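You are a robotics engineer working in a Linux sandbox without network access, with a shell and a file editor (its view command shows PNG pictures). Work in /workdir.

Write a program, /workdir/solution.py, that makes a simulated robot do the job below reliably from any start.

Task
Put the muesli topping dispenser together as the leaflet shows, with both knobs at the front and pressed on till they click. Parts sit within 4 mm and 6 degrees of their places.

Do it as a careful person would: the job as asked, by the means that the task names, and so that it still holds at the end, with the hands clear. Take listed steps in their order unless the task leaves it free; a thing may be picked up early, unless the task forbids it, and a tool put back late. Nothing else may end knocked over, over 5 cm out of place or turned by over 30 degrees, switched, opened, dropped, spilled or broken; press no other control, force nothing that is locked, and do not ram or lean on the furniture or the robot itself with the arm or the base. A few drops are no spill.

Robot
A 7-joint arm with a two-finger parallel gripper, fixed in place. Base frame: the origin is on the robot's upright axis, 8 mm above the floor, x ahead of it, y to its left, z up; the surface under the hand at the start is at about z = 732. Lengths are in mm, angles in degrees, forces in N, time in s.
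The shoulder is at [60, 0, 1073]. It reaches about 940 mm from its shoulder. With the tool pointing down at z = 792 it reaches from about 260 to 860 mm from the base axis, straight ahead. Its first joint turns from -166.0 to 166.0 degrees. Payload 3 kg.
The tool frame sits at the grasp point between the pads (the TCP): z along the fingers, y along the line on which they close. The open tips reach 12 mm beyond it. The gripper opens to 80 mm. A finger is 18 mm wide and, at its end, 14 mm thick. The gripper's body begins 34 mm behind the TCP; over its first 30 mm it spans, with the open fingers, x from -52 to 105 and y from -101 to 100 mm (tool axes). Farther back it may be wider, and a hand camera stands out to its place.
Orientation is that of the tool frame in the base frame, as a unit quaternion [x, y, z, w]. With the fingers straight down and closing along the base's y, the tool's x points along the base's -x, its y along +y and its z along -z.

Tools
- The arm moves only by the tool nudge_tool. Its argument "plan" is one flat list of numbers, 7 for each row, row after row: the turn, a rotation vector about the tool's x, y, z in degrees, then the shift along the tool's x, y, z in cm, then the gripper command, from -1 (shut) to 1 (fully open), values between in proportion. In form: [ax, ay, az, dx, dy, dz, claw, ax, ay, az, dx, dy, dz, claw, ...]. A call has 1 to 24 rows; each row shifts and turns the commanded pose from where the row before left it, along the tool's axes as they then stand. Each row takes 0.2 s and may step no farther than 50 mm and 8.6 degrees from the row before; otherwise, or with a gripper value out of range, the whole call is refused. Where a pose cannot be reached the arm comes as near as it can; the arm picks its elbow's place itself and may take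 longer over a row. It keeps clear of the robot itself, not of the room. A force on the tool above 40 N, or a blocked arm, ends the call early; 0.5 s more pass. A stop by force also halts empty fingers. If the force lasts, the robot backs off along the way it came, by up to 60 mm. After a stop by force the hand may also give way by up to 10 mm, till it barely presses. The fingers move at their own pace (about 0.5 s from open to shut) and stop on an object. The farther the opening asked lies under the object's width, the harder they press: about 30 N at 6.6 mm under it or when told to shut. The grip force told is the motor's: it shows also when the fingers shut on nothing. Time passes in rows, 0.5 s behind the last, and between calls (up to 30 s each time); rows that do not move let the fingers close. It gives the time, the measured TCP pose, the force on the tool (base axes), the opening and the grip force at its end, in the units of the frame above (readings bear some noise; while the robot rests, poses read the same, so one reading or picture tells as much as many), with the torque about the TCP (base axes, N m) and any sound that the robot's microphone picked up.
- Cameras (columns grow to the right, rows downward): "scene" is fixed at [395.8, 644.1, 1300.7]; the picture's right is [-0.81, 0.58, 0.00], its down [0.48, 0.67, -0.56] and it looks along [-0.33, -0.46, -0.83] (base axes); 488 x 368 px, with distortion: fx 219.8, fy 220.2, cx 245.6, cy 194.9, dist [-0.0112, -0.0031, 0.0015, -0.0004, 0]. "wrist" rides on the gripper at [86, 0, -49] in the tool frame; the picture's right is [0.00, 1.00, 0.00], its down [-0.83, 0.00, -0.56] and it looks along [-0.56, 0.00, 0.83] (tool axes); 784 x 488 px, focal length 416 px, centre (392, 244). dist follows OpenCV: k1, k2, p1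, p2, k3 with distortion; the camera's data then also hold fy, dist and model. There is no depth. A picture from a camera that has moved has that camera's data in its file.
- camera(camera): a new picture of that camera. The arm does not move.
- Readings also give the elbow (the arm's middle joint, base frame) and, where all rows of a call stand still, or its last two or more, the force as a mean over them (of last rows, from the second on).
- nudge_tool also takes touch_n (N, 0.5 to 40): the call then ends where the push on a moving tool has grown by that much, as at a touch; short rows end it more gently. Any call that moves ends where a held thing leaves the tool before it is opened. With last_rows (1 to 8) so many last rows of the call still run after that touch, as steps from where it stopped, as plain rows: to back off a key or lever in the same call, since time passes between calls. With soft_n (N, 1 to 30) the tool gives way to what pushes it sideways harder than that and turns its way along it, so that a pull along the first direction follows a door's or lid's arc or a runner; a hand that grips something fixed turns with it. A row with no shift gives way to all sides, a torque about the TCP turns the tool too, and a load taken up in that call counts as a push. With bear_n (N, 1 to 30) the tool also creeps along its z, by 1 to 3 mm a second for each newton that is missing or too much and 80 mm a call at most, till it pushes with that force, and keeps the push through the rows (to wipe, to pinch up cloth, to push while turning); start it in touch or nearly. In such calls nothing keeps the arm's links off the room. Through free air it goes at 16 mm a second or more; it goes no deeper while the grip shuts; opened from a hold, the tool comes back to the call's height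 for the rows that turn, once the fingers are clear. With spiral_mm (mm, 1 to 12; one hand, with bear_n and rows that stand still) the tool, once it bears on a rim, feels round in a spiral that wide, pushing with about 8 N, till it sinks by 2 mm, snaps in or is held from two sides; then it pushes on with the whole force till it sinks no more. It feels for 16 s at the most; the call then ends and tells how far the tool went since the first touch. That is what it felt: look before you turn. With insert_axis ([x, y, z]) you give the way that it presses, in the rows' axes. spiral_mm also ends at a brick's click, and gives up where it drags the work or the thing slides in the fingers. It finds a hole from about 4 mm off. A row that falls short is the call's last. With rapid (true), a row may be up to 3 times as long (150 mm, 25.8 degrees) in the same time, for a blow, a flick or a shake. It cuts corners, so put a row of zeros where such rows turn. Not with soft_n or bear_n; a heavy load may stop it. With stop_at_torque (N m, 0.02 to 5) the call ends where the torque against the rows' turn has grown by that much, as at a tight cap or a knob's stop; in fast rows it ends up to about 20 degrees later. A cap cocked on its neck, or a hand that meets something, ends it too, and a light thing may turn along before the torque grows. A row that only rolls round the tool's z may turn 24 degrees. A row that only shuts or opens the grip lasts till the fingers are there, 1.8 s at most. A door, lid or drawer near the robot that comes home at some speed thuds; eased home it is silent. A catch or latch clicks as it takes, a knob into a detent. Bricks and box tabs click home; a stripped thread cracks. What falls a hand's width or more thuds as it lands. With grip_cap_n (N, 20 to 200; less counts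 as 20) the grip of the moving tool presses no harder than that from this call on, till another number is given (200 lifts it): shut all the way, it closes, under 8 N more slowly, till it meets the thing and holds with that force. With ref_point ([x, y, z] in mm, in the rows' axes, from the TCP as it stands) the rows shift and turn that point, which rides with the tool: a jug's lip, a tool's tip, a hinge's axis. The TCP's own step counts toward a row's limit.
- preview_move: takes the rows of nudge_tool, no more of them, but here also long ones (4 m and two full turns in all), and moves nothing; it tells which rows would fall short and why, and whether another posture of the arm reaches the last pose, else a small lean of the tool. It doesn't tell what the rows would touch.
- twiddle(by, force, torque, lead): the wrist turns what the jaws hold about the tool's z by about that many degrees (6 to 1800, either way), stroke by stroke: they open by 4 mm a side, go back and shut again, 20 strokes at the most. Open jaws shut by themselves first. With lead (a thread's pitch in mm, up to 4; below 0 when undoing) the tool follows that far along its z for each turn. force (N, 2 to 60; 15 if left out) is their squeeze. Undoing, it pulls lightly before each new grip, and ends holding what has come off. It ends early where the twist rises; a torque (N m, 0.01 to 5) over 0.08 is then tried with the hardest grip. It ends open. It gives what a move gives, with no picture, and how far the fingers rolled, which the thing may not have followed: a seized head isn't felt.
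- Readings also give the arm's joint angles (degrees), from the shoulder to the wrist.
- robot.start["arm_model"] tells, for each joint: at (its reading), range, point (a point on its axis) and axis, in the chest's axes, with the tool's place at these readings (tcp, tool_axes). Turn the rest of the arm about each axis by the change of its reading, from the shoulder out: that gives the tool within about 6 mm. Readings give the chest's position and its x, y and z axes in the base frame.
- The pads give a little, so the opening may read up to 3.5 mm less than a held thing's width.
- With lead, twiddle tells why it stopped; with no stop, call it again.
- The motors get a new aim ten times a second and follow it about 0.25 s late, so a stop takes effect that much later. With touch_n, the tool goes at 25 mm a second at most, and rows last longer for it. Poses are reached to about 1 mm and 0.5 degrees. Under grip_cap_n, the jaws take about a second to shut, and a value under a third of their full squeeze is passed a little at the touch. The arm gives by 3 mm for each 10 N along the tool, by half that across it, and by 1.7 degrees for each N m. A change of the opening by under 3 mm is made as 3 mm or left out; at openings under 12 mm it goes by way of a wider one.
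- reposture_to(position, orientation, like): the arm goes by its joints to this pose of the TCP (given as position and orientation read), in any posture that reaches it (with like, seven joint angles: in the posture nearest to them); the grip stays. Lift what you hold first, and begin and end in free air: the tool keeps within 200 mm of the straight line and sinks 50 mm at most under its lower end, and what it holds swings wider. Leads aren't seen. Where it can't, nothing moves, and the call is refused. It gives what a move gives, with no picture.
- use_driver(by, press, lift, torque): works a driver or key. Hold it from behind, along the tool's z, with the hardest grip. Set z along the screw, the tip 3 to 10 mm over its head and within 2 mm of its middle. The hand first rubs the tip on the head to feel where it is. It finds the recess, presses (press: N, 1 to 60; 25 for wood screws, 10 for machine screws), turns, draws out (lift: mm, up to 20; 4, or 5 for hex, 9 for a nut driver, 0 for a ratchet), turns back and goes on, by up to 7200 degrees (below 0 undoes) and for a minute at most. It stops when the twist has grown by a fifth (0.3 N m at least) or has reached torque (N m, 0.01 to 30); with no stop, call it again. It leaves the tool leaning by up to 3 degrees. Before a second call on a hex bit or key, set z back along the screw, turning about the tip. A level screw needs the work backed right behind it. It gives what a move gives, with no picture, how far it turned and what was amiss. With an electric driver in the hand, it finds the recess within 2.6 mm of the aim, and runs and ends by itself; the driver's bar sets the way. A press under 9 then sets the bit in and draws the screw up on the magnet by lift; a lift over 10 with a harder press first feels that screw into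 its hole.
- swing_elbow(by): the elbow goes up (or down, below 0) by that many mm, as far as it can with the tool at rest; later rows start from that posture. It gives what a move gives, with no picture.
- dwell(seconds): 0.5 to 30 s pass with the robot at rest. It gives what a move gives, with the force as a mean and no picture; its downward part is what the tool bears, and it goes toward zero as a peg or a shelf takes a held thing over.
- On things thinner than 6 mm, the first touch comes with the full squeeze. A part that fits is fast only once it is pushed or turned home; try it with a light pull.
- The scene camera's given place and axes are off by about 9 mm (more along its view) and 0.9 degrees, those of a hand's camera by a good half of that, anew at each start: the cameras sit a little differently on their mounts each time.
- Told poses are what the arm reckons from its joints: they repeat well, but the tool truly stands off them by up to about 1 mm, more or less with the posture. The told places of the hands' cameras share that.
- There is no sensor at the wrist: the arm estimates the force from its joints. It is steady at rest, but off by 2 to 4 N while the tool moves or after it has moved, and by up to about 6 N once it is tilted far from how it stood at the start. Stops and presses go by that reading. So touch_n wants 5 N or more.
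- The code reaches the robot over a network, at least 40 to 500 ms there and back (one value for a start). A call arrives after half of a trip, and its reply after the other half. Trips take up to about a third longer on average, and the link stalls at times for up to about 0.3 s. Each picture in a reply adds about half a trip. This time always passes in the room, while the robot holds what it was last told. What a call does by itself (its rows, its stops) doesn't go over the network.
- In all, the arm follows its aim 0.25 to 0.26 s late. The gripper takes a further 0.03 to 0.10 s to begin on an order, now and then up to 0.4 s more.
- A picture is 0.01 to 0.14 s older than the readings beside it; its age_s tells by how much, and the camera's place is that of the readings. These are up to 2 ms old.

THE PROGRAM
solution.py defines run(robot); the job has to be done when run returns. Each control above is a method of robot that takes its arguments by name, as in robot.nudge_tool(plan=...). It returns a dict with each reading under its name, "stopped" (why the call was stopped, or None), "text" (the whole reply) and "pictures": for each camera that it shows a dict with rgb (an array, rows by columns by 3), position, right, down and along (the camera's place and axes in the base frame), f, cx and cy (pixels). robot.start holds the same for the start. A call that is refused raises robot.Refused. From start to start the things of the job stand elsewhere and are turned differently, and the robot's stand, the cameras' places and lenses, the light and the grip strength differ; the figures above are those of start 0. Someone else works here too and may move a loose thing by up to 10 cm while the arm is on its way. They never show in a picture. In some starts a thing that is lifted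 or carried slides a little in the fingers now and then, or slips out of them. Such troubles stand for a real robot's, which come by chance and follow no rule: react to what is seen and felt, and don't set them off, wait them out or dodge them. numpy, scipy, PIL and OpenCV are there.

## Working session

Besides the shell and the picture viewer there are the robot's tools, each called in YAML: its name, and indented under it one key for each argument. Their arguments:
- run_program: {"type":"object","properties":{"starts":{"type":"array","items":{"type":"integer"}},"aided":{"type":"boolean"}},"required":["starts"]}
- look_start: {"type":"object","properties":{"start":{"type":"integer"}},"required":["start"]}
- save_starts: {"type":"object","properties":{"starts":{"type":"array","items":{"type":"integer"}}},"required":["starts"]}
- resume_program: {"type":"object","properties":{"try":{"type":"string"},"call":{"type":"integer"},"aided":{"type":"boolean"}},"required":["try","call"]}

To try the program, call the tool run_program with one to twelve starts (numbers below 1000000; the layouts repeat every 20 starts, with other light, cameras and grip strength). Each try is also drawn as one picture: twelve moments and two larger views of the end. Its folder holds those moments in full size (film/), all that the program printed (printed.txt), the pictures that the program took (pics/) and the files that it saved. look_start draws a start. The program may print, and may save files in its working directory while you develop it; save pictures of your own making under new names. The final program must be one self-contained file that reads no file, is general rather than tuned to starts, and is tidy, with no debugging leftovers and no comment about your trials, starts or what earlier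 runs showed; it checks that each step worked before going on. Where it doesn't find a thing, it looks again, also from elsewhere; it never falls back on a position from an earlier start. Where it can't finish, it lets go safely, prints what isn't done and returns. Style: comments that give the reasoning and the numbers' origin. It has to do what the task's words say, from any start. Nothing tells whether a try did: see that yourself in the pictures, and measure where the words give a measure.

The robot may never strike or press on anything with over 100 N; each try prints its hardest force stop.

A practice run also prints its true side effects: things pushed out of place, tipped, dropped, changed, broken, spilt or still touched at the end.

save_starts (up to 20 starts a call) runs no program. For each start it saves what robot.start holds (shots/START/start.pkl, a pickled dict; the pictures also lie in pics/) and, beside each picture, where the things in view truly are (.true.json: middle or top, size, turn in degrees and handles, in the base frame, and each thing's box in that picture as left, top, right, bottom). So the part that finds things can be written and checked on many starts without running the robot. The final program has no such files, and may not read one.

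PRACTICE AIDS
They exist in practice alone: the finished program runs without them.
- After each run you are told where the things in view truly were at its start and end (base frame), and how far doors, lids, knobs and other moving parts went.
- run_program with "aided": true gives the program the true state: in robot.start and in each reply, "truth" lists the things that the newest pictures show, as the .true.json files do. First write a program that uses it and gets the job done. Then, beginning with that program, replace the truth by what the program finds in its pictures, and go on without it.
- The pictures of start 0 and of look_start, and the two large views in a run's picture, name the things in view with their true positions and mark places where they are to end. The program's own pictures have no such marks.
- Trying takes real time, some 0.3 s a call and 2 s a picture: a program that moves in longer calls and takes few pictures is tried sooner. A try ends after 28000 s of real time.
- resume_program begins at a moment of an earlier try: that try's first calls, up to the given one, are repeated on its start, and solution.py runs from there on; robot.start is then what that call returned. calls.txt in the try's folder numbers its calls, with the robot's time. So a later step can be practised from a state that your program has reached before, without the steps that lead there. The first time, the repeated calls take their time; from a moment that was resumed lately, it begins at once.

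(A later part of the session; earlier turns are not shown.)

```bash
cd /workdir && cat src/50_arm.py src/55_grasp.py
```

```text
# ---------------------------------------------------------------- the arm

# Tool axes with the fingers down and the camera looking along +x, and with the fingers along
# +x and the camera on top.
FINGERS_DOWN = np.diag([-1.0, 1.0, -1.0])
FINGERS_LEVEL = np.array([UP, -EY, EX]).T
OUT_OF_REACH = "out of reach"  # a reply's words for a row that fell short
BENT = 36  # the least angle of the elbow joint; the arm is straight at 27 degrees


def is_level(tool):
    return bool(abs(tool.R[2, 2]) < 0.4)


class Kinematics:
    """The arm's geometry from robot.start["arm_model"]; all methods take many postures at once."""

    def __init__(self, start):
        model = start["arm_model"]
        chest = Pose(start["chest position"], np.array(start["chest axes"]).T)
        self.at = np.array(model["at"])
        self.low, self.high = np.array(model["range"]).T
        self.points = chest(model["point"])
        self.axes = unit(np.array(model["axis"]) @ chest.R.T)
        self.tool = chest @ Pose(model["tcp"], np.array(model["tool_axes"]).T)
        self.shoulder = self.points[0]
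        self.wrist = self.tool.inv()(self.points[5])  # in the tool frame
        self.span = np.linalg.norm(self.forward([0, 0, 0, BENT, 0, 0, 0])[2][0, 5] - self.shoulder)

    def forward(self, q):
        """TCP positions, tool axes, and a point and the axis of each joint."""
        q = np.atleast_2d(q)
        R, shift = np.tile(np.eye(3), (len(q), 1, 1)), np.zeros((len(q), 3))
        points, axes = [], []
        for j in range(7):
            points.append(R @ self.points[j] + shift)
            axes.append(R @ self.axes[j])
            R = R @ turn((q[:, j] - self.at[j])[:, None] * self.axes[j])
            shift = points[-1] - R @ self.points[j]
        return R @ self.tool.p + shift, R @ self.tool.R, np.stack(points, 1), np.stack(axes, 1)

    def pose(self, q):
        p, R = self.forward(q)[:2]
        return Pose(p[0], R[0])

    def solve(self, q, p, R=None):
        """Damped least squares from the postures q to position p (and axes R). 300 mm weigh as 1 rad."""
        q = np.atleast_2d(q).astype(float)
        for _ in range(50):
            tcp, tool_axes, points, axes = self.forward(q)
            error, J = (p - tcp) / 300, np.cross(axes, tcp[:, None] - points) / 300
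            if R is not None:
                error = np.hstack([error, np.radians(rotvec_of(R @ tool_axes.transpose(0, 2, 1)))])
                J = np.concatenate([J, axes], 2)
            arrived = np.linalg.norm(error, axis=1) < 0.003
            if arrived.all():
                break
            damped = J.transpose(0, 2, 1) @ J + 0.003 * np.eye(J.shape[2])
            step = (J @ np.linalg.solve(damped, error[..., None]))[..., 0]
            step *= np.minimum(1, 0.3 / (np.abs(step).max(1, keepdims=True) + 1e-9))
            q = np.clip(q + np.degrees(step), self.low + 2, self.high - 2)
        return q, arrived

    def forearm(self, q):
        """Boxes round the forearm, which bulges to one side along joint 6, and round the wrist."""
        points, axes = (x[0] for x in self.forward(q)[2:])
        frames = [Pose(points[5], np.array([np.cross(axes[5], z), axes[5], z]).T) for z in axes[[4, 6]]]
        return box(-55, 55, -55, 130, -300, 52).placed(frames[0]) + box(-132, 48, -56, 56, -82, 51).placed(frames[1])

    def margin(self, q):
        return np.minimum(q - self.low, self.high - q).min(-1)

    def bearing(self, p):
        return heading(p - self.shoulder)

    def wrist_yaw(self, pose):
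        """Turn of a downward tool against the arm's plane, within the last joint's range."""
        flat = pose.R @ FINGERS_DOWN
        yaw = np.degrees(np.arctan2(flat[1, 0] - flat[0, 1], flat[0, 0] + flat[1, 1]))
        middle = -(self.low[6] + self.high[6]) / 2
        return wrap(yaw - self.bearing(pose.p) - middle) + middle

    def within_reach(self, pose):
        """A downward pose, drawn in where the arm would be stretched."""
        out, z = unit((pose.p - self.shoulder) * (1, 1, 0)), pose.R[:, 2]
        wrist = pose.p - self.shoulder + self.wrist[2] * z - np.hypot(*self.wrist[:2]) * unit(out - (out @ z) * z)
        excess = np.hypot(*wrist[:2]) - np.sqrt(max(0, self.span ** 2 - wrist[2] ** 2))
        return pose.moved(-max(0, excess) * out)

    def elbow_up(self, pose):
        """An easy posture with the elbow up that reaches the pose, or None."""
        seed = [self.bearing(pose.p), 25, 0, 110, 0, 45, -self.wrist_yaw(pose)]
        q, arrived = self.solve(seed, pose.p, pose.R)
        q = q[0]
        easy = self.margin(q) > 8 and q[3] > BENT and abs(q[4]) < 75 and q[5] > 4  # else the wrist flips
        return q if arrived[0] and easy else None

    def elbow_out(self, pose):
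        """The posture for a level tool that points away, or None: wrist flipped, elbow out to the right."""
        seeds = np.array([self.bearing(pose.p) - 85, 78, 55, 145, 140, 62, -58])
        q, arrived = self.solve(seeds + np.random.default_rng(0).normal(0, 15, (40, 7)), pose.p, pose.R)
        heights = self.forward(q)[2][:, :, 2] - pose.p[2]
        # Elbow and wrist have to stay above the tool, which itself is clear of the table.
        q = q[arrived & (heights[:, 3] > 80) & (heights[:, 4] > 0) & (q[:, 4] > 0)]
        return q[self.margin(q).argmax()] if len(q) else None


class Arm:
    """Moves in the base frame on top of nudge_tool, whose rows count from the commanded pose."""

    def __init__(self, robot):
        self.robot = robot
        self.kin = Kinematics(robot.start)
        self.claw = 1.0
        self.sounds = []
        self.read(robot.start)
        self.aim = self.pose

    def read(self, reply):
        self.pose = Pose(reply["position"], Rotation.from_quat(reply["orientation"]).as_matrix())
        self.joints = np.array(reply["joint angles"])
        self.force = np.array(reply["wrist_force"])
        self.width = reply["width"]
        if reply.get("heard"):
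            self.sounds.append(str(reply["heard"]))
        return reply["stopped"] or (OUT_OF_REACH if OUT_OF_REACH in reply["text"] else None)

    def clicked(self):
        return any(word in sound for sound in self.sounds for word in ("snap", "click"))

    def move(self, *waypoints, step=40.0, swing=8.0, rest=0, bound=None, **options):
        """Straight lines through the waypoints, `step` mm and `swing` degrees a row at most.

        `bound` may bend them, pose by pose. Returns why the robot stopped early, or None.
        """
        path = [self.aim]
        for start, goal in zip((self.aim, *waypoints), waypoints):
            rotation = rotvec_of(start.R.T @ goal.R)
            n = max(1, int(np.ceil(max(start.gap(goal) / step, np.linalg.norm(rotation) / swing))))
            for part in np.arange(1, n + 1) / n:
                pose = Pose(start.p + (goal.p - start.p) * part, start.R @ turn(rotation * part))
                path.append(bound(pose) if bound else pose)
        path += path[-1:] * rest
        for first in range(0, len(path) - 1, 24):
            piece = path[first:first + 25]
            plan = []
            for a, b in zip(piece, piece[1:]):
                row = a.inv() @ b
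                plan += [*rotvec_of(row.R), *row.p / 10, self.claw]
            stopped = self.read(self.robot.nudge_tool(plan=[float(x) for x in plan], **options))
            self.aim = piece[-1]
            if stopped:
                self.aim = self.nearest_on(piece) if "row's line" in stopped else self.pose
                return stopped
        return None

    def nearest_on(self, path):
        """After a stop by touch the commanded pose lies on the path, as far along as the tool got."""
        places = []
        for a, b in zip(path, path[1:]):
            way = b.p - a.p
            part = np.clip((self.pose.p - a.p) @ way / (way @ way + 1e-9), 0, 1)
            places.append(Pose(a.p + way * part, a.R @ turn(rotvec_of(a.R.T @ b.R) * part)))
        return min(places, key=self.pose.gap)

    def wait(self, seconds=0.5):
        self.read(self.robot.dwell(seconds=seconds))

    def settle(self, goal, **speed):
        """Go to a pose in free air and come to rest on it, taking out any drift of the commanded pose."""
        for _ in range(3):
            stopped = self.move(goal, rest=3, **speed)
            if stopped and self.pose.gap(goal) > 4:
                raise Setback(stopped)
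            if self.pose.gap(goal) < 1.5 and np.linalg.norm(rotvec_of(goal.R.T @ self.pose.R)) < 0.7:
                return
            self.wait()
            self.aim = self.pose
        if self.pose.gap(goal) > 4:
            raise Setback("the arm falls short of its goal")

    def grip(self, width):
        self.claw = float(np.clip(width / 40 - 1, -1, 1))
        self.move(self.aim)

    def close_on(self, width):
        """Shuts the fingers, at 3 mm a row where they meet the part, so that they don't strike it.

        Steps end at 12 mm, under which each would go by way of a wider opening.
        """
        self.claw = -1.0
        openings = [*np.arange(width + 6, max(width - 6, 12), -3.01), 0]
        plan = [float(x) for opening in openings for x in (0, 0, 0, 0, 0, 0, opening / 40 - 1)]
        if self.read(self.robot.nudge_tool(plan=plan)):
            self.aim = self.pose
            self.move(self.aim)

    def reposture(self, goal, posture):
        """Change posture in short legs that keep the TCP near the straight line to the goal."""
        for leg_degrees in (30, 16):
            start, origin = self.joints, self.pose.p
            n = int(np.ceil(np.abs(posture - start).max() / leg_degrees))
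            try:
                for part in np.arange(1, n) / max(n, 1):
                    q = self.kin.solve(start + (posture - start) * part, origin + (goal.p - origin) * part)[0][0]
                    self.leg(self.kin.pose(q), q)
                return self.leg(goal, posture)
            except self.robot.Refused:
                continue
        raise Setback("no way into the next posture")

    def leg(self, pose, posture):
        orientation = Rotation.from_matrix(pose.R).as_quat().tolist()
        stopped = self.read(self.robot.reposture_to(position=pose.p.tolist(), orientation=orientation,
                                                    like=posture.tolist()))
        self.aim = self.pose if stopped else pose
        if stopped:
            raise Setback(stopped)

    def raise_elbow(self):
        """With the tool level the forearm's bulge hangs down to the table; tilted by 40 degrees it is 20 mm clear."""
        tilt = angle_between(self.kin.forward(self.joints)[3][0, 5], -UP)
        if is_level(self.pose) and tilt < 36:
            self.read(self.robot.swing_elbow(by=7 * (40 - tilt)))  # 7 mm at the elbow make a degree

    def arc(self, goal, height, step=39):
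        """Waypoints of a downward tool: up to `height`, round the shoulder, and down to the goal."""
        ends = []
        for pose in (self.aim, goal):
            bearing, yaw = self.kin.bearing(pose.p), self.kin.wrist_yaw(pose)
            lean = rotvec_of((turn((bearing + yaw) * UP) @ FINGERS_DOWN).T @ pose.R)
            radius = apart(pose.p, self.kin.shoulder)
            ends.append(np.array([bearing, yaw, radius, max(height, pose.p[2]), *lean]))
        change = np.abs(ends[1] - ends[0])
        length = np.linalg.norm([np.radians(change[0]) * max(ends[0][2], ends[1][2]), *change[2:4]])
        swing = np.linalg.norm([(ends[1] - ends[0])[:2].sum(), *change[4:]])
        waypoints = []
        for bearing, yaw, radius, z, *lean in np.linspace(*ends, 2 + int(max(length / step, swing / 7.8))):
            p = self.kin.shoulder + turn(bearing * UP) @ EX * radius
            waypoints.append(Pose((*p[:2], z), turn((bearing + yaw) * UP) @ FINGERS_DOWN @ turn(lean)))
        return waypoints + [goal]


def viewpoint(eye, target):
    """The tool pose that puts the hand camera at `eye`, looking at `target`."""
    look = np.asarray(target, float) - eye
    lean = angle_between(TOLD_MOUNT.R[:, 2], UP) - angle_between(look, -UP)
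    R = turn(heading(look) * UP) @ FINGERS_DOWN @ turn(lean * EY)
    return Pose(eye - R @ TOLD_MOUNT.p, R)


# ---------------------------------------------------------------- grasps

ROCK = 7  # degrees that a knob is turned to and fro while it is pressed on
# Where a part can be taken, best first: its width there, the turns of the closing line about the
# part's axis (None: along that axis), and places of the TCP as (sideways, height). The tips reach
# 12 mm past the TCP, which limits the depth on shaft, knob and button.
HOLDS = {"chute": [(56, (90, 270), [(0, 66), (0, 71), (14, 66), (-14, 66), (18, 34), (-18, 34), (0, 28)]),
                   (56, (0, 180), [(18, 67), (-18, 67), (18, 34), (-18, 34)]),  # beside the slots
                   (41.5, (0, 90, 180, 270), [(0, 8)])],  # the spout
         "wheel": [(8, range(0, 360, 15), [(0, 76), (4, 73), (-4, 73)]),
                   (34.4, range(30, 360, 60), [(3, 44), (-3, 44), (3, 20), (-3, 20)]),  # opposite paddles
                   (19.6, range(30, 360, 60), [(18, 44), (-18, 44), (18, 20), (-18, 20)])],  # neighbouring ones
         "knob": [(30, range(0, 360, 15), [(0, 17), (6, 14), (-6, 14), (0, 4), (0, -2)]),
                  (22, [None], [(0, 11), (7, 11), (-7, 11)])],
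         "hopper": [(56, range(0, 360, 90), [(0, 102), *itertools.product((18, -18), (104, 60, 22)), (0, 20)])],
         "lid": [(18, range(0, 360, 15), [(0, 26), (0, 30)]),
                 (56, range(0, 360, 90), [(0, 6), (0, 14), (18, 8), (-18, 8)])]}
SKEWS = (0 * UP, 20 * UP, -20 * UP, 15 * EX, -15 * EX)


class Grasp:
    """A way to take a part, with the part's width there and a cost that ranks it.

    `grip` is the tool's pose in the part's frame once the fingers are shut. Where room is short
    they come down at `pose`, askew to that, and closing turns the part straight.
    """

    def __init__(self, grip, skew, width, cost):
        self.grip, self.pose, self.width = grip, grip @ Pose(R=turn(skew)), width
        self.cost = cost + 12 * skew.any()
        self.opening = min(80.0, width + 14 + 8 * skew.any())


def grasps_of(part, firm):
    """All grasps from above that lean by 50 degrees at most, at any pitch about the closing line.

    They may be some mm shallow, to keep the fingertips off the ground; only firm ones serve to fit the part.
    """
    variants = list(itertools.product(SKEWS[:1], (0, 3)) if firm else itertools.product(SKEWS, (0, 3, 7)))
    for row, (width, yaws, places) in enumerate(HOLDS[part.kind]):
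        for yaw, pitch in itertools.product(yaws, range(-180, 180, 10)):
            sides = turn(90 * EX if yaw is None else yaw * UP)
            R = sides @ FINGERS_DOWN @ turn(pitch * EY)
            _, closing, along = (part.pose.R @ R)[2]
            up = way_out(part.pose @ Pose(R=R)) @ part.pose.R
            for (rank, (x, z)), (skew, rise) in itertools.product(enumerate(places), variants * int(along < -0.63)):
                grip = Pose((x * sides[:, 0] + z * UP) * part.scale + rise * up, R)
                cost = (12 if yaw is None else abs(pitch) / 15) + rank / 3 + row + 5 * abs(closing) + rise
                yield Grasp(grip, skew, width * part.scale, cost)


def righting(held):
    """The turn about the closing line that would stand a held part upright under a downward tool."""
    return wrap(180 - np.degrees(np.arctan2(held.pose.R[0, 2], held.pose.R[2, 2])))


def way_out(tool):
    """Upwards, as far as that is along the pads' faces."""
    closing = tool.R[:, 1]
    return unit(UP - closing * closing[2])


class Planner:
    """Chooses grasps and places that the arm reaches and at which the hand touches nothing else."""

    def __init__(self, kin, scene):
        self.kin, self.scene = kin, scene
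        self.mishaps = []  # tool poses at which something has gone wrong
        self.reserved = Boxes()  # room that is being cleared for the hand
        self.bumps = Boxes()  # where fingertips have come down on something that the scene doesn't hold

    @property
    def slack(self):
        """A part never sits in the hand quite as planned, so the margins are narrower once it is held."""
        return 2.0 if self.scene.held else 0.0

    def bother(self, tool):
        """A cost for a twisted wrist, and for trying again what has failed."""
        failures = sum(apart(tool.p, p.p) < 25 and tool.angle_to(p) < 15 for p in self.mishaps)
        return abs(self.kin.wrist_yaw(tool)) / 70 + 1.5 * failures

    def note_bump(self, tool, opening):
        """It isn't felt which of the two fingers has touched, so the room under both counts as taken."""
        for side in (-1, 1):
            self.bumps += box(-9, 9, side * opening / 2, side * (opening / 2 + 14), 12, 22).placed(tool)

    def obstacles(self, but=None):
        """What the fingers, and what the hand, must not touch. Fingertips may go as low as the part lies."""
        scene = self.scene
        floor = min(2, but.solid.span(UP)[0] - scene.table) if but else 2
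        return scene.hulls(but) + scene.ground(floor) + self.bumps, scene.hulls() + scene.ground(11) + scene.leaflet()

    def free(self, tool, opening, obstacles=None):
        """Whether fingers and hand are clear at this pose and on their way there."""
        checks = list(zip((fingers(opening), HAND), obstacles or self.obstacles(), (1.5, 3)))
        return all(boxes.placed(tool.moved(height * way_out(tool))).clearance(others) > margin - self.slack
                   for height in (0, 30, 70) for boxes, others, margin in checks)

    def reachable(self, tool, but=None):
        if is_level(tool):  # only facing the stand, with the camera on top
            in_the_way = sum((t.hull for t in self.scene.loose if t is not but), Boxes())
            askew = tool.angle_to(self.level((0, 0, 0))) > 22 or abs(tool.R[2, 1]) > 0.16
            wrist_low = tool.R[2, 2] > 0.06
            if askew or wrist_low or in_the_way.clearance(self.forecourt(40)) < -self.slack:
                return False
            posture = self.kin.elbow_out(tool)
            return posture is not None and self.kin.margin(posture) > 5 - self.slack
        if tool.R[2, 2] > -0.55:
            return False
        low, high = (self.kin.elbow_up(tool.moved(z * UP)) for z in (0, 80))
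        # A wide margin, since the arm picks its elbow's place itself.
        return (low is not None and high is not None
                and self.kin.forearm(low).clearance(self.scene.hulls()) > 20 - 2 * self.slack)

    def level(self, place):
        """A tool at that place of the stand's frame, pointing at its front with the camera on top."""
        return self.scene.stand.pose @ Pose(place, turn(90 * UP) @ FINGERS_LEVEL)

    def off_body(self, tool):
        """The pose, moved forward where need be: under 382 mm from the shoulder, a level wrist meets the robot."""
        lack = 388 - apart(tool.p, self.kin.shoulder)
        return tool.moved(lack * self.scene.stand.pose.R[:, 1]) if is_level(tool) and lack > 0 else tool

    def level_way(self, start, goal, opening):
        """Waypoints of a level tool: straight where that passes everything by 10 mm, else 30 mm over it all."""
        scene = self.scene
        body = (HAND + fingers(opening) + (scene.held.hull if scene.held else Boxes())).placed(Pose(R=goal.R))
        line = (self.off_body(Pose(p, goal.R)).p for p in np.linspace(start.p, goal.p, 25))
        if all(body.placed(Pose(p)).clearance(scene.hulls()) > 10 for p in line):
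            return [goal]
        height = scene.hulls().span(UP)[1] + 30 - body.span(UP)[0]
        return [pose.moved(max(0, height - pose.p[2]) * UP) for pose in (start, goal)] + [goal]

    def forecourt(self, above):
        """The room in front of the stand that the level hand and wrist take up."""
        return box(-165, 205, -400, -50, above, 300).placed(self.scene.stand.pose)

    def perch(self):
        """A downward pose over the right tray, high enough for the hand to turn any way. Postures change here."""
        place = self.scene.stand.pose((250, -85, 220))
        near = sum((t.hull for t in self.scene.loose if apart(t.middle, place) < 250), self.scene.ground(0))
        return Pose((*place[:2], max(place[2], near.span(UP)[1] + 130)), self.scene.stand.pose.rolled(90).R @ FINGERS_DOWN)

    def gate(self):
        """The level pose at the perch, and its posture."""
        pose = Pose(self.perch().p, self.level((0, 0, 0)).R)
        posture = self.kin.elbow_out(pose)
        if posture is None:
            raise Setback("the stand's front is out of reach")
        return pose, posture

    def tool_at(self, seat, held, opening, but=None):
        """The best tool pose that brings a held part into a seat, turned any way that looks the same, or None."""
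        if held.kind == "wheel":  # a sag of 6 degrees still passes between the walls, and the slots right it
            held = held.at(Pose(R=turn(np.clip(righting(held), -6, 6) * (abs(righting(held)) < 30) * EY)) @ held.pose)
        period = 15 if held.kind in ("wheel", "knob") else held.shape.period  # these two turn freely
        tools = [seat.rolled(a) @ held.pose.inv() for a in range(0, 360, period)]
        obstacles = self.obstacles(but)
        for tool in sorted(tools, key=self.bother):
            rocked = [(tool @ held.pose).rolled(a) @ held.pose.inv() for a in (-ROCK, ROCK) if held.kind == "knob"]
            if all(self.free(pose, opening, obstacles) for pose in (tool, *rocked)) and self.reachable(tool, but):
                return tool
        return None

    def grasp(self, part, seat=None):
        """The best grasp of a loose part; with a seat, one that also serves to fit it there."""
        obstacles = self.obstacles(but=part)
        grasps = grasps_of(part, firm=seat is not None)
        for grasp in sorted(grasps, key=lambda g: g.cost + self.bother(part.pose @ g.pose)):
            tool, held = part.pose @ grasp.pose, part.at(grasp.grip.inv())
            if self.free(tool, grasp.opening, obstacles) and self.reachable(tool):
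                if seat is None or self.tool_at(seat, held, grasp.opening, part):
                    return grasp
        return None

    def blockers(self, parts, seat):
        """Loose things without which, singly or in twos, one of the parts could be taken."""
        for count, part in itertools.product((1, 2), parts):
            others = [t for t in self.scene.loose if t is not part and t.kind != "rest"]
            near = [t for t in others if min(t.pose.gap(part.pose), t.pose.gap(self.scene.stand.pose) - 60) < 170]
            for removed in itertools.combinations(near, count):
                scene = copy.copy(self.scene)
                scene.loose = [t for t in scene.loose if t not in removed]
                grasp = Planner(self.kin, scene).grasp(part, seat)
                if grasp:
                    self.reserved = (HAND + fingers(grasp.opening)).placed(part.pose @ grasp.pose)
                    yield from removed
        self.reserved = Boxes()

    def spare_places(self, held):
        """Up to ten bare places, best those on a tray where no tall thing stands near a low one.

        A part that may topple is also kept from the table's front edge, which is 210 mm before the stand.
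        """
        scene, ranked, places = self.scene, [], []
        taken = scene.hulls() + self.forecourt(0) + self.reserved
        topples = held.kind == "wheel" or abs(righting(held)) > 35
        for place in scene.bare:
            if post(1, 0, 125).placed(Pose(place)).clearance(taken) > 45:
                crowding = sum(max(0, 60 + (t.shape.height + held.shape.height) / 2 - apart(t.middle, place))
                               for t in scene.things())
                off_tray = max(0, apart(scene.trays, place).min() - 130)
                stretch = max(0, apart(place, self.kin.shoulder) - 600)
                brink = max(0, -70 - scene.stand.pose.inv()(place)[1])
                ranked.append((crowding + off_tray + stretch / 4 + 2 * topples * brink, *place))
        for _, *place in sorted(ranked):
            if all(apart(other, place) > 30 for other in places):
                places.append(np.array(place))
        return places[:10]

    def parking(self, held, opening):
        """A tool pose that sets the held part down out of the way, as nearly upright as the hand allows."""
        scene = self.scene
        for rest in (t for t in scene.loose if t.kind == "rest" and held.kind == "wheel"):
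            for side in (LEFT, RIGHT):
                hole = Pose(rest.point(side * REST_HOLE_X, 0, REST_HOLE_FLOOR))
                tool = self.tool_at(hole, held, opening)
                if tool and held.at(hole).hull.clearance(scene.hulls(but=rest)) > 2:
                    return tool
        upright = righting(held)
        for most, place, yaw in itertools.product((55, 45, 35, 25), self.spare_places(held), (0, -45, 45, -90, 90, 180)):
            R = turn((self.kin.bearing(place) + yaw) * UP) @ FINGERS_DOWN @ turn(np.clip(upright, -most, most) * EY)
            touching = -held.at(Pose(R=R) @ held.pose).hull.span(UP)[0]
            height = max(touching, 15 - HAND.span(R[2])[0], 4 - fingers(opening).span(R[2])[0])
            tool = Pose(place + height * UP - (R @ held.middle) * (1, 1, 0), R)
            if height - touching < 15 and self.free(tool, opening) and self.reachable(tool):
                return tool
        return None
```

```bash
cd /workdir && cat src/60_job.py
```

```text
# ---------------------------------------------------------------- the job

TOLD_TABLE = 732  # only the level of the first search; the stand's pictures give the true height
TOUCH = 9  # N; the force reading is off by up to 6 N
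NUDGES = 1.5 * np.array([(0, 0), (1, 0), (-1, 0), (0, 1), (0, -1)])  # mm aside, try by try, if a part lands on a rim
# How far a part travels from its first possible contact until it is home.
ENTRY = {"chute": SPOUT, "wheel": 72 - AXLE_HEIGHT + 17.5, "knob": KNOB_BORE, "hopper": COLLAR, "lid": PLUG}
# Forces on a knob in N, (along the shaft, down). The loose stand slides at 12 N or more, and
# bearing down adds about half of that force to its hold. The sum stays under the arm's 40 N.
PRESSES = ((9, 3), (12, 7), (15, 11), (18, 16), (20, 20), (23, 24), (25, 25), (28, 22), (31, 17))


class Job:
    def __init__(self, robot):
        self.robot, self.arm = robot, Arm(robot)
        self.mount = TOLD_MOUNT
        self.scene = self.planner = None
        self.grasp = None  # of the held part
        self.sag = UP  # the way its weight pulled as it was lifted, in the tool frame
        self.chances = 0  # how many more tries at fitting it this grip is worth
        self.detours = 0  # parts set aside since the last one was fitted
        self.stand_lost = True

    # ------------------------------------------------------------ looking

    def picture(self):
        self.arm.wait()  # at rest, so that the tool's pose as read holds for the picture
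        return self.robot.camera(camera="wrist")["pictures"]["wrist"]

    def look(self):
        """A new view, in which the held part is measured and the loose ones are checked."""
        view = View(self.picture(), self.arm.pose, self.mount, fingers(self.arm.width))
        if self.scene:
            if self.scene.held:
                self.measure_held(view)
            self.scene.check_loose(view)
        return view

    def feel_held(self):
        """Raises if the fingers have closed on air, 3.5 mm being the pads' give."""
        held = self.scene and self.scene.held
        if held and self.arm.width < self.grasp.width - 4.5:
            self.scene.held = None
            self.scene.doubts.append(self.arm.pose(held.middle))
            raise Setback(f"the {held.kind} has slipped out")

    def measure_held(self, view):
        self.feel_held()
        downs = [self.sag] + [-UP @ view.tool.R] * is_level(view.tool)
        part = fit_in_hand(self.scene.held, view, self.scene.solids(), downs)
        self.scene.held.pose = view.tool.inv() @ part.pose
        view.blockers += part.solid.placed(Pose(), grow=1.5)

    def look_from(self, eye, target):
        """A view from there or, where the arm can't go, from nearer to the robot."""
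        towards_robot = self.arm.kin.shoulder + 450 * unit((eye - self.arm.kin.shoulder) * (1, 1, 0)) - eye
        for share in (0, 0.25, 0.5, 0.75, 1):
            goal = viewpoint(eye + share * towards_robot, target + share * towards_robot * (0.5, 0.5, 0))
            clear = not self.scene or self.planner.free(goal.moved(-self.hang() * UP), 80)
            posture = self.arm.kin.elbow_up(goal)
            if clear and posture is not None:
                self.travel(goal)
                if np.abs(self.arm.joints - posture).max() > 50:  # the arm has let its elbow wander
                    self.arm.reposture(goal, posture)
                if self.arm.claw < 0.8 and not self.scene.held:
                    self.arm.grip(80)  # out of the picture's middle
                return self.look()
        raise Setback("a viewpoint is out of reach")

    def calibrate_on_pads(self, pictures):
        """The camera sits up to a centimetre off its told place; the open fingers in its view tell by how much."""
        views, nothing = [View(p, Pose(), TOLD_MOUNT, Boxes()) for p in pictures], Boxes()
        tries = [fit(Thing("pads", Pose(p), 1), views, nothing, (3, 3, 3))[0]
                 for p in itertools.product((-7, 0, 7), repeat=3)]
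        pads = max(tries, key=lambda t: np.prod(support(t, views, nothing)))
        pads = fit(pads, views, nothing, (0.5, 0.5, 0.5), (0.5, 0.5, 0.5))[0]
        self.mount = TOLD_MOUNT.moved(-pads.pose.p)

    def find_stand(self):
        """Sweeps the table until a picture shows the stand and a closer look bears that out."""
        arm, nothing = self.arm, Boxes()
        for bearing in (30, 55, 5, 80, -20, -50, 110, -80):
            p = arm.kin.shoulder + 420 * turn(bearing * UP) @ EX
            self.travel(Pose((*p[:2], TOLD_TABLE + 340), turn(bearing * UP) @ FINGERS_DOWN))
            if not self.scene:
                self.calibrate_on_pads([self.robot.start["pictures"]["wrist"], self.picture()])
            view = self.look()
            space = Space([view], p + 180 * turn(bearing * UP) @ EX, 480, TOLD_TABLE, TOLD_TABLE + 100)
            guesses = [fit(c, [view], nothing, (4, 4, 10), (0, 0, 2), 0.03)[0] for scale in (0.95, 1.05)
                       for c in itertools.islice(space.candidates("stand", scale), 3)]
            for stand in sorted(guesses, key=lambda t: support(t, [view], nothing))[-1:]:
                if support(stand, [view], self.load_on(stand))[0] > 0.62 and self.measure_stand(stand, view):
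                    return
        raise Setback("the stand is not to be seen")

    def load_on(self, stand):
        """What would hide a stand there, if the fitted parts have come along with it."""
        if not self.scene:
            return Boxes()
        load = sum((part.solid for part in self.scene.seated.values()), Boxes())
        return load.placed(stand.pose @ self.scene.stand.pose.inv())

    def measure_stand(self, stand, far_view):
        """Three views from different sides give the stand's place, the kit's scale and the camera's tilt."""
        views = []
        for eye in ((-130, -110, 270), (0, -160, 270), (130, -110, 270)):
            eye = np.multiply(eye, 1.5 if self.scene else 1)  # later on there may be towers to clear
            views.append(self.look_from(stand.pose(eye), stand.middle))
            stand = fit(stand, views, self.load_on(stand), (4, 4, 8), (0, 0, 1), 0.02)[0]
        views.append(far_view)
        stand, error = fit(stand, views, self.load_on(stand), (1, 1, 1), (0, 0, 0.3), 0.005, (0.1, 0.5))
        for view in views:
            view.camera = view.tool @ error @ self.mount
        if support(stand, views, self.load_on(stand))[0] < 0.68:
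            return False
        if self.scene:
            self.scene.anchor = stand.pose
            self.scene.move_stand(stand.pose)
        else:
            self.mount, self.scene = error @ self.mount, Scene(stand)
            self.planner = Planner(self.arm.kin, self.scene)
            for side in (RIGHT, LEFT):  # the trays flank the stand
                self.survey_tray(stand.pose((300 * side, 0, 0)))
        self.stand_lost = False
        return True

    def survey(self, centre, fallen=True):
        """Looks at a place from three sides and brings the scene up to date there."""
        scene = self.scene
        centre = np.array([*centre[:2], scene.table + 30])
        frame = Pose(centre).rolled(self.arm.kin.bearing(centre))
        frame @= Pose(max(0, 400 + frame.inv()(self.arm.kin.shoulder)[0]) * EX)  # not too near the robot
        height = max(320, scene.hulls().span(UP)[1] - centre[2] + self.hang() + 90)
        views = [self.look_from(frame((x, y, height)), frame.p) for x, y in ((-180, -110), (-180, 110), (-100, 0))]
        if apart(scene.stand.middle, centre) < 200:
            self.stand_lost = not scene.check_seats(views, final=True)
        for thing in list(scene.loose):
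            if apart(thing.middle, centre) < 150 and scene.follow(thing, views) < STILL_THERE:
                scene.lose(thing)
        scene.search(views, centre, fallen)
        scene.doubts = [p for p in scene.doubts if apart(p, centre) > 100 and any(map(scene.missing, KIT))]
        return views

    def survey_tray(self, guess):
        scene = self.scene
        views = self.survey(guess, fallen=False)
        scene.note_bare_places(views, guess)
        for view in views:
            view.blockers += scene.hulls().placed(Pose(), grow=4)
            scene.backdrop.append(view)
        near = [t.middle for t in scene.loose if np.linalg.norm(t.middle - guess) < 200]
        scene.trays.append(np.mean([guess, *near], axis=0))

    def hunt(self, kind):
        """Surveys the whole table, patch by patch and then more leniently, until a part of that kind turns up."""
        scene, lacking = self.scene, self.scene.missing(kind)
        for leniency, y, x in itertools.product((0, 0.07), (-70, 170), (0, 280, -280, 520, -520)):
            if scene.missing(kind) >= lacking:
                scene.leniency = leniency
                self.survey(scene.stand.pose((x, y, 0)))
        scene.leniency = 0
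        return scene.missing(kind) < lacking

    def check_seats(self, views, older=(), final=False):
        """Raises unless everything is still as the scene has it."""
        self.stand_lost = not self.scene.check_seats(views, older, final)
        if self.stand_lost or self.scene.doubts:
            raise Setback("something is not where it was")

    # ------------------------------------------------------------ moving

    def hang(self):
        """How far the held part or the leaning hand may reach below the TCP."""
        held = self.scene and self.scene.held
        return max(40, held.hull.span(UP)[1] + 5) if held else 40

    def travel(self, goal):
        """To a pose in free air, over all things on the way, changing posture where the goal needs it."""
        arm = self.arm
        if is_level(arm.aim) != is_level(goal):
            gate, posture = self.planner.gate()
            perch = self.planner.perch()
            self.travel(perch if is_level(goal) else gate)
            if is_level(goal):
                arm.reposture(gate, posture)
            else:
                arm.reposture(perch, arm.kin.elbow_up(perch))
        if is_level(goal):
            if goal.p[2] < arm.aim.p[2] + 20:
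                arm.raise_elbow()
            stopped = arm.move(*self.planner.level_way(arm.aim, goal, arm.width), step=25, bound=self.planner.off_body)
        else:
            step = 25 if self.scene and self.scene.held else 39  # a part that slips out shall not be flung
            stopped = arm.move(*arm.arc(goal, self.safe_height(goal), step), step=step + 1, bound=arm.kin.within_reach)
        if stopped:
            raise Setback(stopped)
        arm.settle(arm.aim)

    def safe_height(self, goal):
        """30 mm over all that stands within 190 mm of the way: 130 for the hand and 60 for the thing."""
        if not self.scene:
            return min(goal.p[2], self.arm.aim.p[2])
        way = [pose.p for pose in self.arm.arc(goal, 0)]
        near = [t for t in self.scene.things() if apart(way, t.middle).min() < 190]
        return max([self.scene.table + 90] + [t.hull.span(UP)[1] for t in near]) + self.hang() + 30

    def feel_to(self, goal, overshoot=0.0):
        """A guarded straight move whose last 3 mm are slow. Returns by how much it fell short."""
        arm = self.arm
        way = unit(goal.p - arm.aim.p)
        slow = [goal.moved(d * way) for d in np.arange(-3, overshoot + 0.5)]
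        arm.move(*slow, step=5, rest=3, touch_n=TOUCH)
        self.feel_held()
        return float((goal.p - arm.pose.p) @ way)

    def let_go(self):
        """Opens just enough, and withdraws. Returns the part where it was left."""
        arm, part = self.arm, self.scene.held
        part.pose, self.scene.held = arm.pose @ part.pose, None
        arm.move(arm.pose)  # takes the load off, or the arm would spring on as the fingers open
        arm.grip(self.grasp.opening)
        way = -self.scene.stand.pose.R[:, 1] if is_level(arm.aim) else UP
        arm.move(arm.aim.moved(10 * way), self.planner.off_body(arm.aim.moved(65 * way)), step=12, rest=3)
        return part

    # ------------------------------------------------------------ handling

    def pick(self, part, grasp):
        arm, scene = self.arm, self.scene
        goal = part.pose @ grasp.pose
        way = way_out(goal)
        clear = part.hull.span(UP)[1] + 6 - fingers(grasp.opening).placed(goal).span(UP)[0]
        self.travel(goal.moved((clear + 55) * way))
        arm.grip(grasp.opening)
        views = []
        for near in (False, True):  # the second look comes as late as can be: someone may move the part
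            if near:
                arm.settle((part.pose @ grasp.pose).moved(clear * way), step=15)
            views.append(self.look())
            if not scene.follow(part, views[-1:], views[:-1]) >= STILL_THERE:
                scene.lose(part)
                scene.refuted.append(part)
            if scene.doubts:
                raise Setback("something has been moved")
        short = self.feel_to(part.pose @ grasp.pose)
        if short > 5:
            self.planner.note_bump(arm.pose, grasp.opening)
        if short < 10:  # a fingertip may be on a tray's rim; the tips, 12 mm past the TCP, still reach the part
            if short > 2:
                arm.move(arm.pose.moved(0.5 * way), rest=2)
            arm.close_on(grasp.width)
            if -4 < arm.width - grasp.width < 2.5:
                self.chances = 0 if short > 5 else 2  # a shallow grip only serves to set the part down elsewhere
                return self.lift(part, grasp)
            if arm.width < 3:
                scene.refuted.append(part)
            arm.grip(grasp.opening)
        arm.move(arm.aim.moved(clear * way), step=15)
        scene.lose(part)
        raise Setback(f"the fingers have missed the {part.kind}")

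    def lift(self, part, grasp):
        arm = self.arm
        # Closing has centred the part and turned its sides flat to the pads.
        p = grasp.grip.inv().p + (arm.pose.inv() @ part.pose @ grasp.pose).p * (1, 0, 1)
        self.scene.forget(part)
        self.scene.held, self.grasp = part.at(Pose(p, grasp.grip.R.T)), grasp
        self.sag = -way_out(arm.pose) @ arm.pose.R
        stopped = arm.move(arm.aim.moved(30 * way_out(arm.aim)), step=8)
        if stopped:
            raise Setback(stopped)

    def set_down(self):
        """Puts the held part aside, to be found again as it has come to rest."""
        scene = self.scene
        self.look()
        goal = self.planner.parking(scene.held, self.grasp.opening)
        if goal is None:
            scene.doubts.append(self.arm.pose.p)
            raise Setback("no room to set a part down")
        foot = goal(scene.held.pose.p)
        self.travel(goal.moved(30 * UP))
        # A wheel's stub has 1 mm of play in the rest, and may need several tries to find its hole.
        for offset in NUDGES:
            self.look()
            if scene.doubts:
                raise Setback("something has been moved")
            goal = goal.moved((*(foot - goal(scene.held.pose.p))[:2] + offset, 0))
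            self.arm.settle(goal.moved(16 * UP), step=8)
            if self.feel_to(goal) < 7:
                break
        self.detours += 1
        scene.doubts.append(self.let_go().middle)

    def aim_at(self, step):
        tool = self.planner.tool_at(self.scene.seat(step), self.scene.held, self.grasp.opening)
        if tool is None:
            raise Setback(f"the {step[0]} can't be fitted as it is held")
        return tool

    def install(self, step):
        """Brings the held part to its seat, measures both there, and fits it."""
        arm, scene = self.arm, self.scene
        kind, bay = step
        right, back, _ = scene.stand.pose.R.T
        way, entry = -back if kind == "knob" else UP, ENTRY[kind] * scene.stand.scale
        goal = self.aim_at(step)
        # From right over the seat the part hides it, so the first look is from one side.
        aside = -bay * BAY_X * right - 30 * back if is_level(goal) else 25 * UP - 30 * unit(goal.R[:, 0] * (1, 1, 0))
        self.travel(goal.moved((entry + 18) * way + aside))
        views = [self.look()]
        self.check_seats(views)
        for offset in NUDGES @ np.array([np.cross(way, right), right]):
            arm.settle(self.planner.off_body(self.aim_at(step).moved((entry + 14) * way)), step=15)
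            arm.raise_elbow()
            self.check_seats([self.look()], views)
            goal = self.aim_at(step).moved(offset)
            arm.settle(goal.moved((entry + 5) * way), step=8)
            if self.press_knob(goal, step) if kind == "knob" else self.feel_to(goal, overshoot=1) < 2.5:
                break
            arm.move(goal.moved((entry + 5) * way), step=8)
            views = []
        else:
            self.chances -= 1
            scene.doubts.append(goal.p)
            raise Setback(f"the {kind} doesn't go in")
        scene.seated[step] = self.let_go()
        scene.suspected.clear()
        self.detours = 0
        self.check_seats([self.look()])

    def press_knob(self, goal, step):
        """Slides the knob on and presses until it clicks, rocking it so that friction in the bore takes no share."""
        arm, scene = self.arm, self.scene
        back, scale = scene.stand.pose.R[:, 1], scene.stand.scale
        # The push first takes the wheel through its end play, up to the chute's back wall.
        home = goal.moved(2.4 * scale * back)
        idle, arm.sounds = arm.force, []
        if self.feel_to(home) > 7:
            return False
        axis, give, angle = (goal @ scene.held.pose).p, arm.aim.p - goal.p, ROCK

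        def rocked(degrees):
            return Pose(axis + give, turn(degrees * back)) @ Pose(-axis) @ goal

        for push, down in np.repeat(PRESSES, 2, axis=0):
            if arm.clicked() or (arm.pose.p - home.p) @ back > 12:
                break
            lack = push * back - down * UP + (arm.force - idle)
            # The arm gives by 0.3 mm a newton along the tool and by half that across it.
            for way in (back, UP):
                give = give + 0.15 * (1 + (goal.R[:, 2] @ way) ** 2) * np.clip(lack @ way, -5.5, 5.5) * way
            angle = -angle
            if arm.move(rocked(angle), swing=3, rest=2):
                break
        give = arm.pose.p - goal.p
        arm.move(rocked(angle), rocked(0), step=3, swing=3, rest=3)
        self.feel_held()
        if not arm.clicked():
            return False
        scene.clicked.add(step[1])
        # A light pull, which also frees the paddles from the wall.
        arm.move(goal.moved(((arm.pose.p - goal.p) @ back - 2.4 * scale) * back), step=1, rest=3)
        return True

    # ------------------------------------------------------------ the whole

    def fetch(self, step):
        """Picks up a part for this step, or one that has to be set down anew before that can be done."""
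        scene, planner, seat = self.scene, self.planner, self.scene.seat(step)
        # The lowest first, since a wheel that stands free on its stub is easily knocked over; then the nearest.
        parts = sorted((t for t in scene.loose if t.kind == step[0]),
                       key=lambda t: t.pose.p[2] + 0.02 * np.linalg.norm(t.middle - self.arm.kin.shoulder))
        for part in parts:
            grasp = planner.grasp(part, seat)
            if grasp:
                return self.pick(part, grasp)
        for part in itertools.chain(planner.blockers(parts, seat), parts, planner.blockers(parts, None)):
            grasp = planner.grasp(part)
            if grasp:
                self.pick(part, grasp)
                return self.set_down()
        planner.bumps = Boxes()
        scene.lose(parts[0])
        raise Setback(f"there is no way to take the {step[0]}")

    def inspect(self):
        """A last look at the whole from two sides, which also takes the hand clear of it."""
        stand = self.scene.stand
        views = [self.look_from(stand.pose((x, -250, 370)), stand.point(0, 0, 130)) for x in (70, -70)]
        self.check_seats(views, final=True)

    def open_steps(self):
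        return [step for step in STEPS if not self.scene or step not in self.scene.seated]

    def advance(self):
        """Does the one thing that is due. False when there is nothing more to do."""
        scene, steps = self.scene, self.open_steps()
        if self.stand_lost:
            self.find_stand()
        elif scene.doubts:
            self.survey(scene.doubts[0])
        elif not steps:
            self.inspect()
            return False
        elif scene.held:
            due = scene.held.kind == steps[0][0] and self.chances > 0
            if due and self.planner.tool_at(scene.seat(steps[0]), scene.held, self.grasp.opening):
                self.install(steps[0])
            else:
                self.set_down()
        elif not (scene.missing(steps[0][0]) and self.hunt(steps[0][0])):
            if not any(t.kind == steps[0][0] for t in scene.loose):
                return False
            self.fetch(steps[0])
        return True

    def work(self):
        setbacks = 0
        for _ in range(120):  # a run without mishaps takes 22 turns
            try:
                self.feel_held()
                if setbacks > 25 or self.detours > 9 or not self.advance():
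                    break
            except (Setback, self.robot.Refused) as reason:
                print(f"Looking again: {reason}.")
                setbacks += 1
                self.arm.wait(1.0)
                if self.planner:
                    self.planner.mishaps.append(self.arm.pose)

    def withdraw(self):
        """Sets down what the hand still holds, and lifts the hand clear of everything."""
        for _ in range(3):
            try:
                self.scene.doubts.clear()
                if self.scene.held:
                    self.set_down()
                return self.travel(self.planner.perch().moved(60 * UP))
            except (Setback, self.robot.Refused) as reason:
                print(f"While withdrawing: {reason}.")


def run(robot):
    job = Job(robot)
    job.work()
    if job.scene and job.open_steps():
        job.withdraw()
    left = [f"the {'left' if bay == LEFT else 'right'} {kind}" for kind, bay in job.open_steps()]
    print(f"Not fitted: {', '.join(left)}." if left else "The dispenser is assembled and both knobs have clicked.")
```

```bash
cd /workdir && cat dev/debug.py dev/chaos.py dev/ed.py dev/brief.sh build.sh; ls dev; ls runs 2>/dev/null | tail -20; ls
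```

```text
# ================= development harness (never part of the final file)
import json, traceback
np.set_printoptions(suppress=True, precision=1, linewidth=220)
_LOG = []
_J = [None]
_KIND = {'dispenser stand': 'stand', 'cream chute': 'chute', 'green paddle wheel': 'wheel', 'black knob': 'knob', 'clear hopper': 'hopper', 'hopper lid': 'lid', 'wheel rest': 'rest'}
def log(*a):
    with open('log.txt', 'a') as f: f.write('%3d ' % _R.n + ' '.join(('%.2f' % x) if isinstance(x, float) else str(x) for x in a) + '\n')
class _Rob:
    n = 0; truth = []; meta = []
    def __getattr__(self, k):
        v = getattr(self.r, k)
        if k in ('start', 'Refused'): return v
        def f(**kw):
            try: o = v(**kw)
            except self.r.Refused as e: log('REFUSED', k, str(e)[:150]); raise
            self.n += 1
            if self.n > 1100: raise KeyboardInterrupt
            if k == 'camera':
                self.truth = o.get('truth') or []; self.meta.append(dict(n=self.n, truth=self.truth, p=_J[0].arm.pose.p.tolist(), R=_J[0].arm.pose.R.tolist(), width=_J[0].arm.width))
            if o.get('stopped'): log('STOP', k, o['stopped'], np.array(o['wrist_force']))
            for l in o.get('text', '').split('\n'):
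                if 'out of reach' in l: log('STOP REACH', l[45:300], np.array(o['joint angles']), np.array(o['position']))
            if o.get('heard'): log('HEARD', o['heard'])
            if k == 'nudge_tool' and getattr(_J[0], 'pressing', None) is not None:
                S = _J[0].scene.stand.pose; log('   press', S.inv()(o['position']), (np.array(o['wrist_force']) - _J[0].pressing) @ S.R, o['width'])
            return o
        return f
_R = _Rob()
def _err(t):
    c = [t.middle - x['centre'] for x in _R.truth if _KIND.get(x['name']) == t.kind]
    return min(c, key=np.linalg.norm) if c else ''
def _loc(t):
    sc = _J[0].scene
    return '%s@%s t%.0f y%.0f' % (t.kind, sc.stand.pose.inv()(t.middle) if t is not sc.stand else t.middle, angle_between(t.pose.R[:, 2], UP), heading(t.pose.R[:, 0]))
def _wrap(cls, name, pre=None, post=None):
    f = getattr(cls, name)
    def g(self, *a, **k):
        x = pre(self, *a, **k) if pre else None
        r = f(self, *a, **k)
        if post: post(self, r, x, *a, **k)
        return r
    setattr(cls, name, g)
def _follow(self, r, before, t, views, older=()):
    if r != r: return
    s = support(t, views, self.solids(but=t))
    log('    follow', r >= STILL_THERE, _loc(t), '%.2f/%d' % s, 'moved %.1f' % np.linalg.norm(t.middle - before), 'err', _err(t))
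_wrap(Scene, 'follow', lambda s, t, *v: t.middle, _follow)
_wrap(Scene, 'lose', lambda s, t: log('LOSE', _loc(t), 'err', _err(t)))
def _search(s, r, before, views, *a):
    for t in s.things():
        if t not in before: log('  found', 'loose' if t in s.loose else 'SEATED', _loc(t), '%.2f/%d' % support(t, views, s.solids(but=t)), 'err', _err(t))
    log('  missing', {k: s.missing(k) for k in KIT if s.missing(k)}, 'bare', len(s.bare))
_wrap(Scene, 'search', lambda s, *a: s.things(), _search)
_sw = greenness
def greenness(t, v, o):
    r = _sw(t, v, o)
    if r == r: log('    green', r >= STILL_THERE, _loc(t), float(r), 'err', _err(t))
    return r
def _held(self, r, x, view):
    h = self.scene.held; t = h.at(view.tool @ h.pose); b = view.blockers; view.blockers = Boxes(b.rows[:6]); s = support(t, [view], self.scene.solids()); view.blockers = b
    d = h.pose @ self.grasp.grip
    log('    held', h.kind, d.p, rotvec_of(d.R), '%.2f/%d' % s, 'w', self.arm.width, 'err', _err(t))
_wrap(Job, 'measure_held', None, _held)
def _look(self, view, x):
    m = _R.meta[-1]; m['mount'] = [self.mount.p.tolist(), self.mount.R.tolist()]; sc = self.scene
    if sc: m['things'] = [[t.kind, t.pose.p.tolist(), t.pose.R.tolist(), t.scale] for t in sc.things() + ([sc.held.at(view.tool @ sc.held.pose)] if sc.held else [])]; m['held'] = bool(sc.held)
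_wrap(Job, 'look', None, _look)
_wrap(Job, 'pick', lambda s, t, g: log('PICK', _loc(t), 'cost %.1f' % g.cost, g.pose.p, 'tilt %.0f' % angle_between((t.pose @ g.pose).R[:, 2], -UP), 'wy %.0f' % s.arm.kin.wrist_yaw(t.pose @ g.pose)))
_wrap(Job, 'install', lambda s, st: log('INSTALL', st))
_wrap(Job, 'set_down', lambda s, *a: log('SETDOWN'))
_wrap(Job, 'survey', lambda s, c, **k: log('SURVEY', s.scene.stand.pose.inv()(c)))
_wrap(Job, 'feel_to', lambda s, *a, **k: s.arm.force, lambda s, r, f, g, **k: log('  feel short', r, s.arm.pose.p - g.p, 'F', s.arm.force - f))
_wrap(Job, 'measure_stand', None, lambda s, r, *a: log('STAND', r, s.scene and _loc(s.scene.stand), s.scene and '%.3f' % s.scene.stand.scale, s.mount.p - TOLD_MOUNT.p))
_wrap(Job, 'press_knob', lambda s, *a: setattr(s, 'pressing', s.arm.force), lambda s, *a: setattr(s, 'pressing', None))
def _fore(s, *a):
    k = s.arm.kin; q = k.elbow_up(s.arm.pose)
    if q is not None: log('  forearm', '%.0f' % k.forearm(s.arm.joints).clearance(s.scene.hulls()), 'planned %.0f' % k.forearm(q).clearance(s.scene.hulls()), s.arm.joints - q)
_wrap(Job, 'lift', _fore)
def _lev(s, *a):
    k = s.arm.kin; P, A = (x[0] for x in k.forward(s.arm.joints)[2:]); I = s.scene.stand.pose.inv()
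    log('  level', s.arm.joints, 'margin %.0f' % k.margin(s.arm.joints), 'alpha %.0f' % angle_between(A[5], -UP), 'clr %.0f' % (k.forearm(s.arm.joints).span(UP)[0] - s.scene.table))
_wrap(Job, 'let_go', lambda s: _lev(s) if is_level(s.arm.pose) else None)
_wrap(Planner, 'level_way', None, lambda s, r, *a: log('  level way', len(r)))
_wrap(Arm, 'close_on', None, lambda s, r, x, w: log('  closed', s.width, 'of', float(w)))
_wrap(Arm, 'reposture', None, lambda s, *a: log('  reposture', s.joints))
_run, _print = run, print
_N = [0]
def print(*a):
    log('PRINT', *a); _print(_R.n, str(a[0]).replace('Looking again: ', '')[:60]); _N[0] += 1
    if _N[0] > _MOST: raise KeyboardInterrupt
_MOST = 6
def run(robot):
    _R.r = robot
    _wrap(Job, '__init__', lambda s, r: _J.__setitem__(0, s))
    try: _run(_R)
    except KeyboardInterrupt: _print('CUT')
    except Exception: log(traceback.format_exc()); _print(traceback.format_exc()[-600:])
    json.dump(_R.meta, open('meta.json', 'w'))


# ---- forced drops: the jaws open in mid-carry, and the reply is made to read like a slip
_CH = dict(rng=None, plan=None, rows=0, done=0)
_get = _Rob.__getattr__
def _chaos_get(self, k):
    f = _get(self, k)
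    if k != 'nudge_tool': return f
    def g(**kw):
        J = _J[0]; h = J.scene and J.scene.held; c = _CH
        if c['rng'] is None:
            c['rng'] = np.random.default_rng(int(np.asarray(self.r.start['pictures']['wrist']['rgb']).sum()) + _SEED); c['plan'] = [_KINDS[i] for i in c['rng'].permutation(len(_KINDS))[:_DROPS]]; c['at'] = None
        rows = np.reshape(kw['plan'], (-1, 7))
        tag = h and (h.kind + ('L' if is_level(J.arm.pose) and h.kind + 'L' in c['plan'] else ''))
        if not h: c['at'] = None
        if h and tag in c['plan'] and 'touch_n' not in kw and getattr(J, 'pressing', None) is None:
            if c['at'] is None: c['at'] = c['rng'].uniform(0.4, 1) * (300 if tag[-1] == 'L' else 200 if tag in ('knob', 'wheel') else 560 if tag == 'lid' else 450)
            way = np.cumsum(np.linalg.norm(rows[:, 3:6], axis=1) * 10)
            if way[-1] > c['at']:
                i = int(np.argmax(way > c['at'])); rows = rows[:i + 2].copy(); wide = min(1, (J.arm.width + 12) / 40 - 1); rows[i:, 6] = wide
                rows = np.vstack([rows, [[0] * 6 + [wide]] * 3]); c['plan'].remove(tag); c['at'] = None
                f(plan=rows.ravel().tolist()); o = f(plan=[0] * 6 + [-1]); o['stopped'] = 'forced drop'; log('STOP FORCED', tag, J.scene.stand.pose.inv()(o['position']))
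                return o
            c['at'] -= way[-1]
        return f(**kw)
    return g
_Rob.__getattr__ = _chaos_get
_MOST = 14
def sub(f,*pairs):
    import glob
    f=glob.glob(f'/workdir/src/{f}*')[0] if f[0].isdigit() else f; s=open(f).read()
    for a,b in zip(pairs[::2],pairs[1::2]):
        assert s.count(a)==1,(f,s.count(a),a); s=s.replace(a,b)
    open(f,'w').write(s)
def method(f,name,new):
    """replace the def `name` (up to the next def/class/comment at the same or lower indent)"""
    import glob,re
    f=glob.glob(f'/workdir/src/{f}*')[0]; L=open(f).read().split('\n')
    I=[i for i,l in enumerate(L) if re.match(rf'\s*def {name}\(',l)]; assert len(I)==1,(name,I); i=I[0]; ind=len(L[i])-len(L[i].lstrip()); j=i+1
    while j<len(L) and (not L[j].strip() or len(L[j])-len(L[j].lstrip())>ind): j+=1
    while not L[j-1].strip(): j-=1
    new=new.strip('\n').split('\n') if new.strip() else []
    open(f,'w').write('\n'.join(L[:i]+new+L[j+(0 if new else 1):]))
#!/bin/bash
# brief.sh RUN [from to]
for d in /workdir/runs/$1; do echo "== $(basename $d)"; grep -E "feel|INSTALL|PRINT|LOSE|PICK|SETD|found|HEARD|SURVEY|STOP|REFUSED|Error|missing" $d/log.txt | grep -v "REACH n: row 1 \[\|missing {}\|PRINT.*\(forced\|slipped\|stopped in\)\|SURVEY" | awk -v a=${2:-45} -v b=${3:-9999} '$1>=a && $1<=b' | cut -c1-110 | awk '/feel/{printf " [%s]", $4; next} /INSTALL/{printf " I%s", $1; next} /HEARD/{printf " %s", $3; next} /STOP.*as much as/{printf " touch"; next} /PICK/{split($3,k,"@"); match($0,/cost [0-9.]+/); printf " | %s %s%s", $1, k[1], substr($0,RSTART+4,RLENGTH-4); next} {printf "\n%s", $0}'; echo; done
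#!/bin/bash
cd /workdir; cat src/*.py "$@" > solution.py; python3 -m py_compile solution.py && wc -l solution.py
brief.sh
cal0.json
cal21.json
cal23.json
cal26.json
cal30.json
cal33.json
cal34.json
cal35.json
cal4.json
calb21.json
calb23.json
calb26.json
calb30.json
calb33.json
calb34.json
calb35.json
calb4.json
cases.py
chaos.py
collect.py
crops.py
debug.py
drop.py
ed.py
exp1.py
exp2.py
exp3.py
fallen.pkl
fallen.py
fit_f.py
fit_parts.py
fit_stand.py
fit_stand2.py
g2.py
geo.py
io_.py
kin.py
lay.py
layouts.json
lib0.py
lib1.py
mc.py
mont.py
old
run1.py
run2.py
run3.py
run4.py
show.py
space.py
t_bare.py
t_cal.py
t_cloud.py
t_design.py
t_f.py
t_fall.py
t_first.py
t_held.py
t_lev.py
t_lid.py
t_park.py
t_parts.py
t_plan.py
t_plan2.py
t_search.py
t_slide.py
t_space.py
t_stand.py
t_why.py
037_start11
037_start12
037_start13
037_start14
037_start15
037_start16
037_start9
038_start15
038_start17
038_start18
038_start19
038_start2
039_start13
039_start2
039_start3
039_start7
040_start10
040_start13
040_start5
040_start8
__pycache__
build.sh
dev
pics
runs
shots
solution.py
src
start0
```

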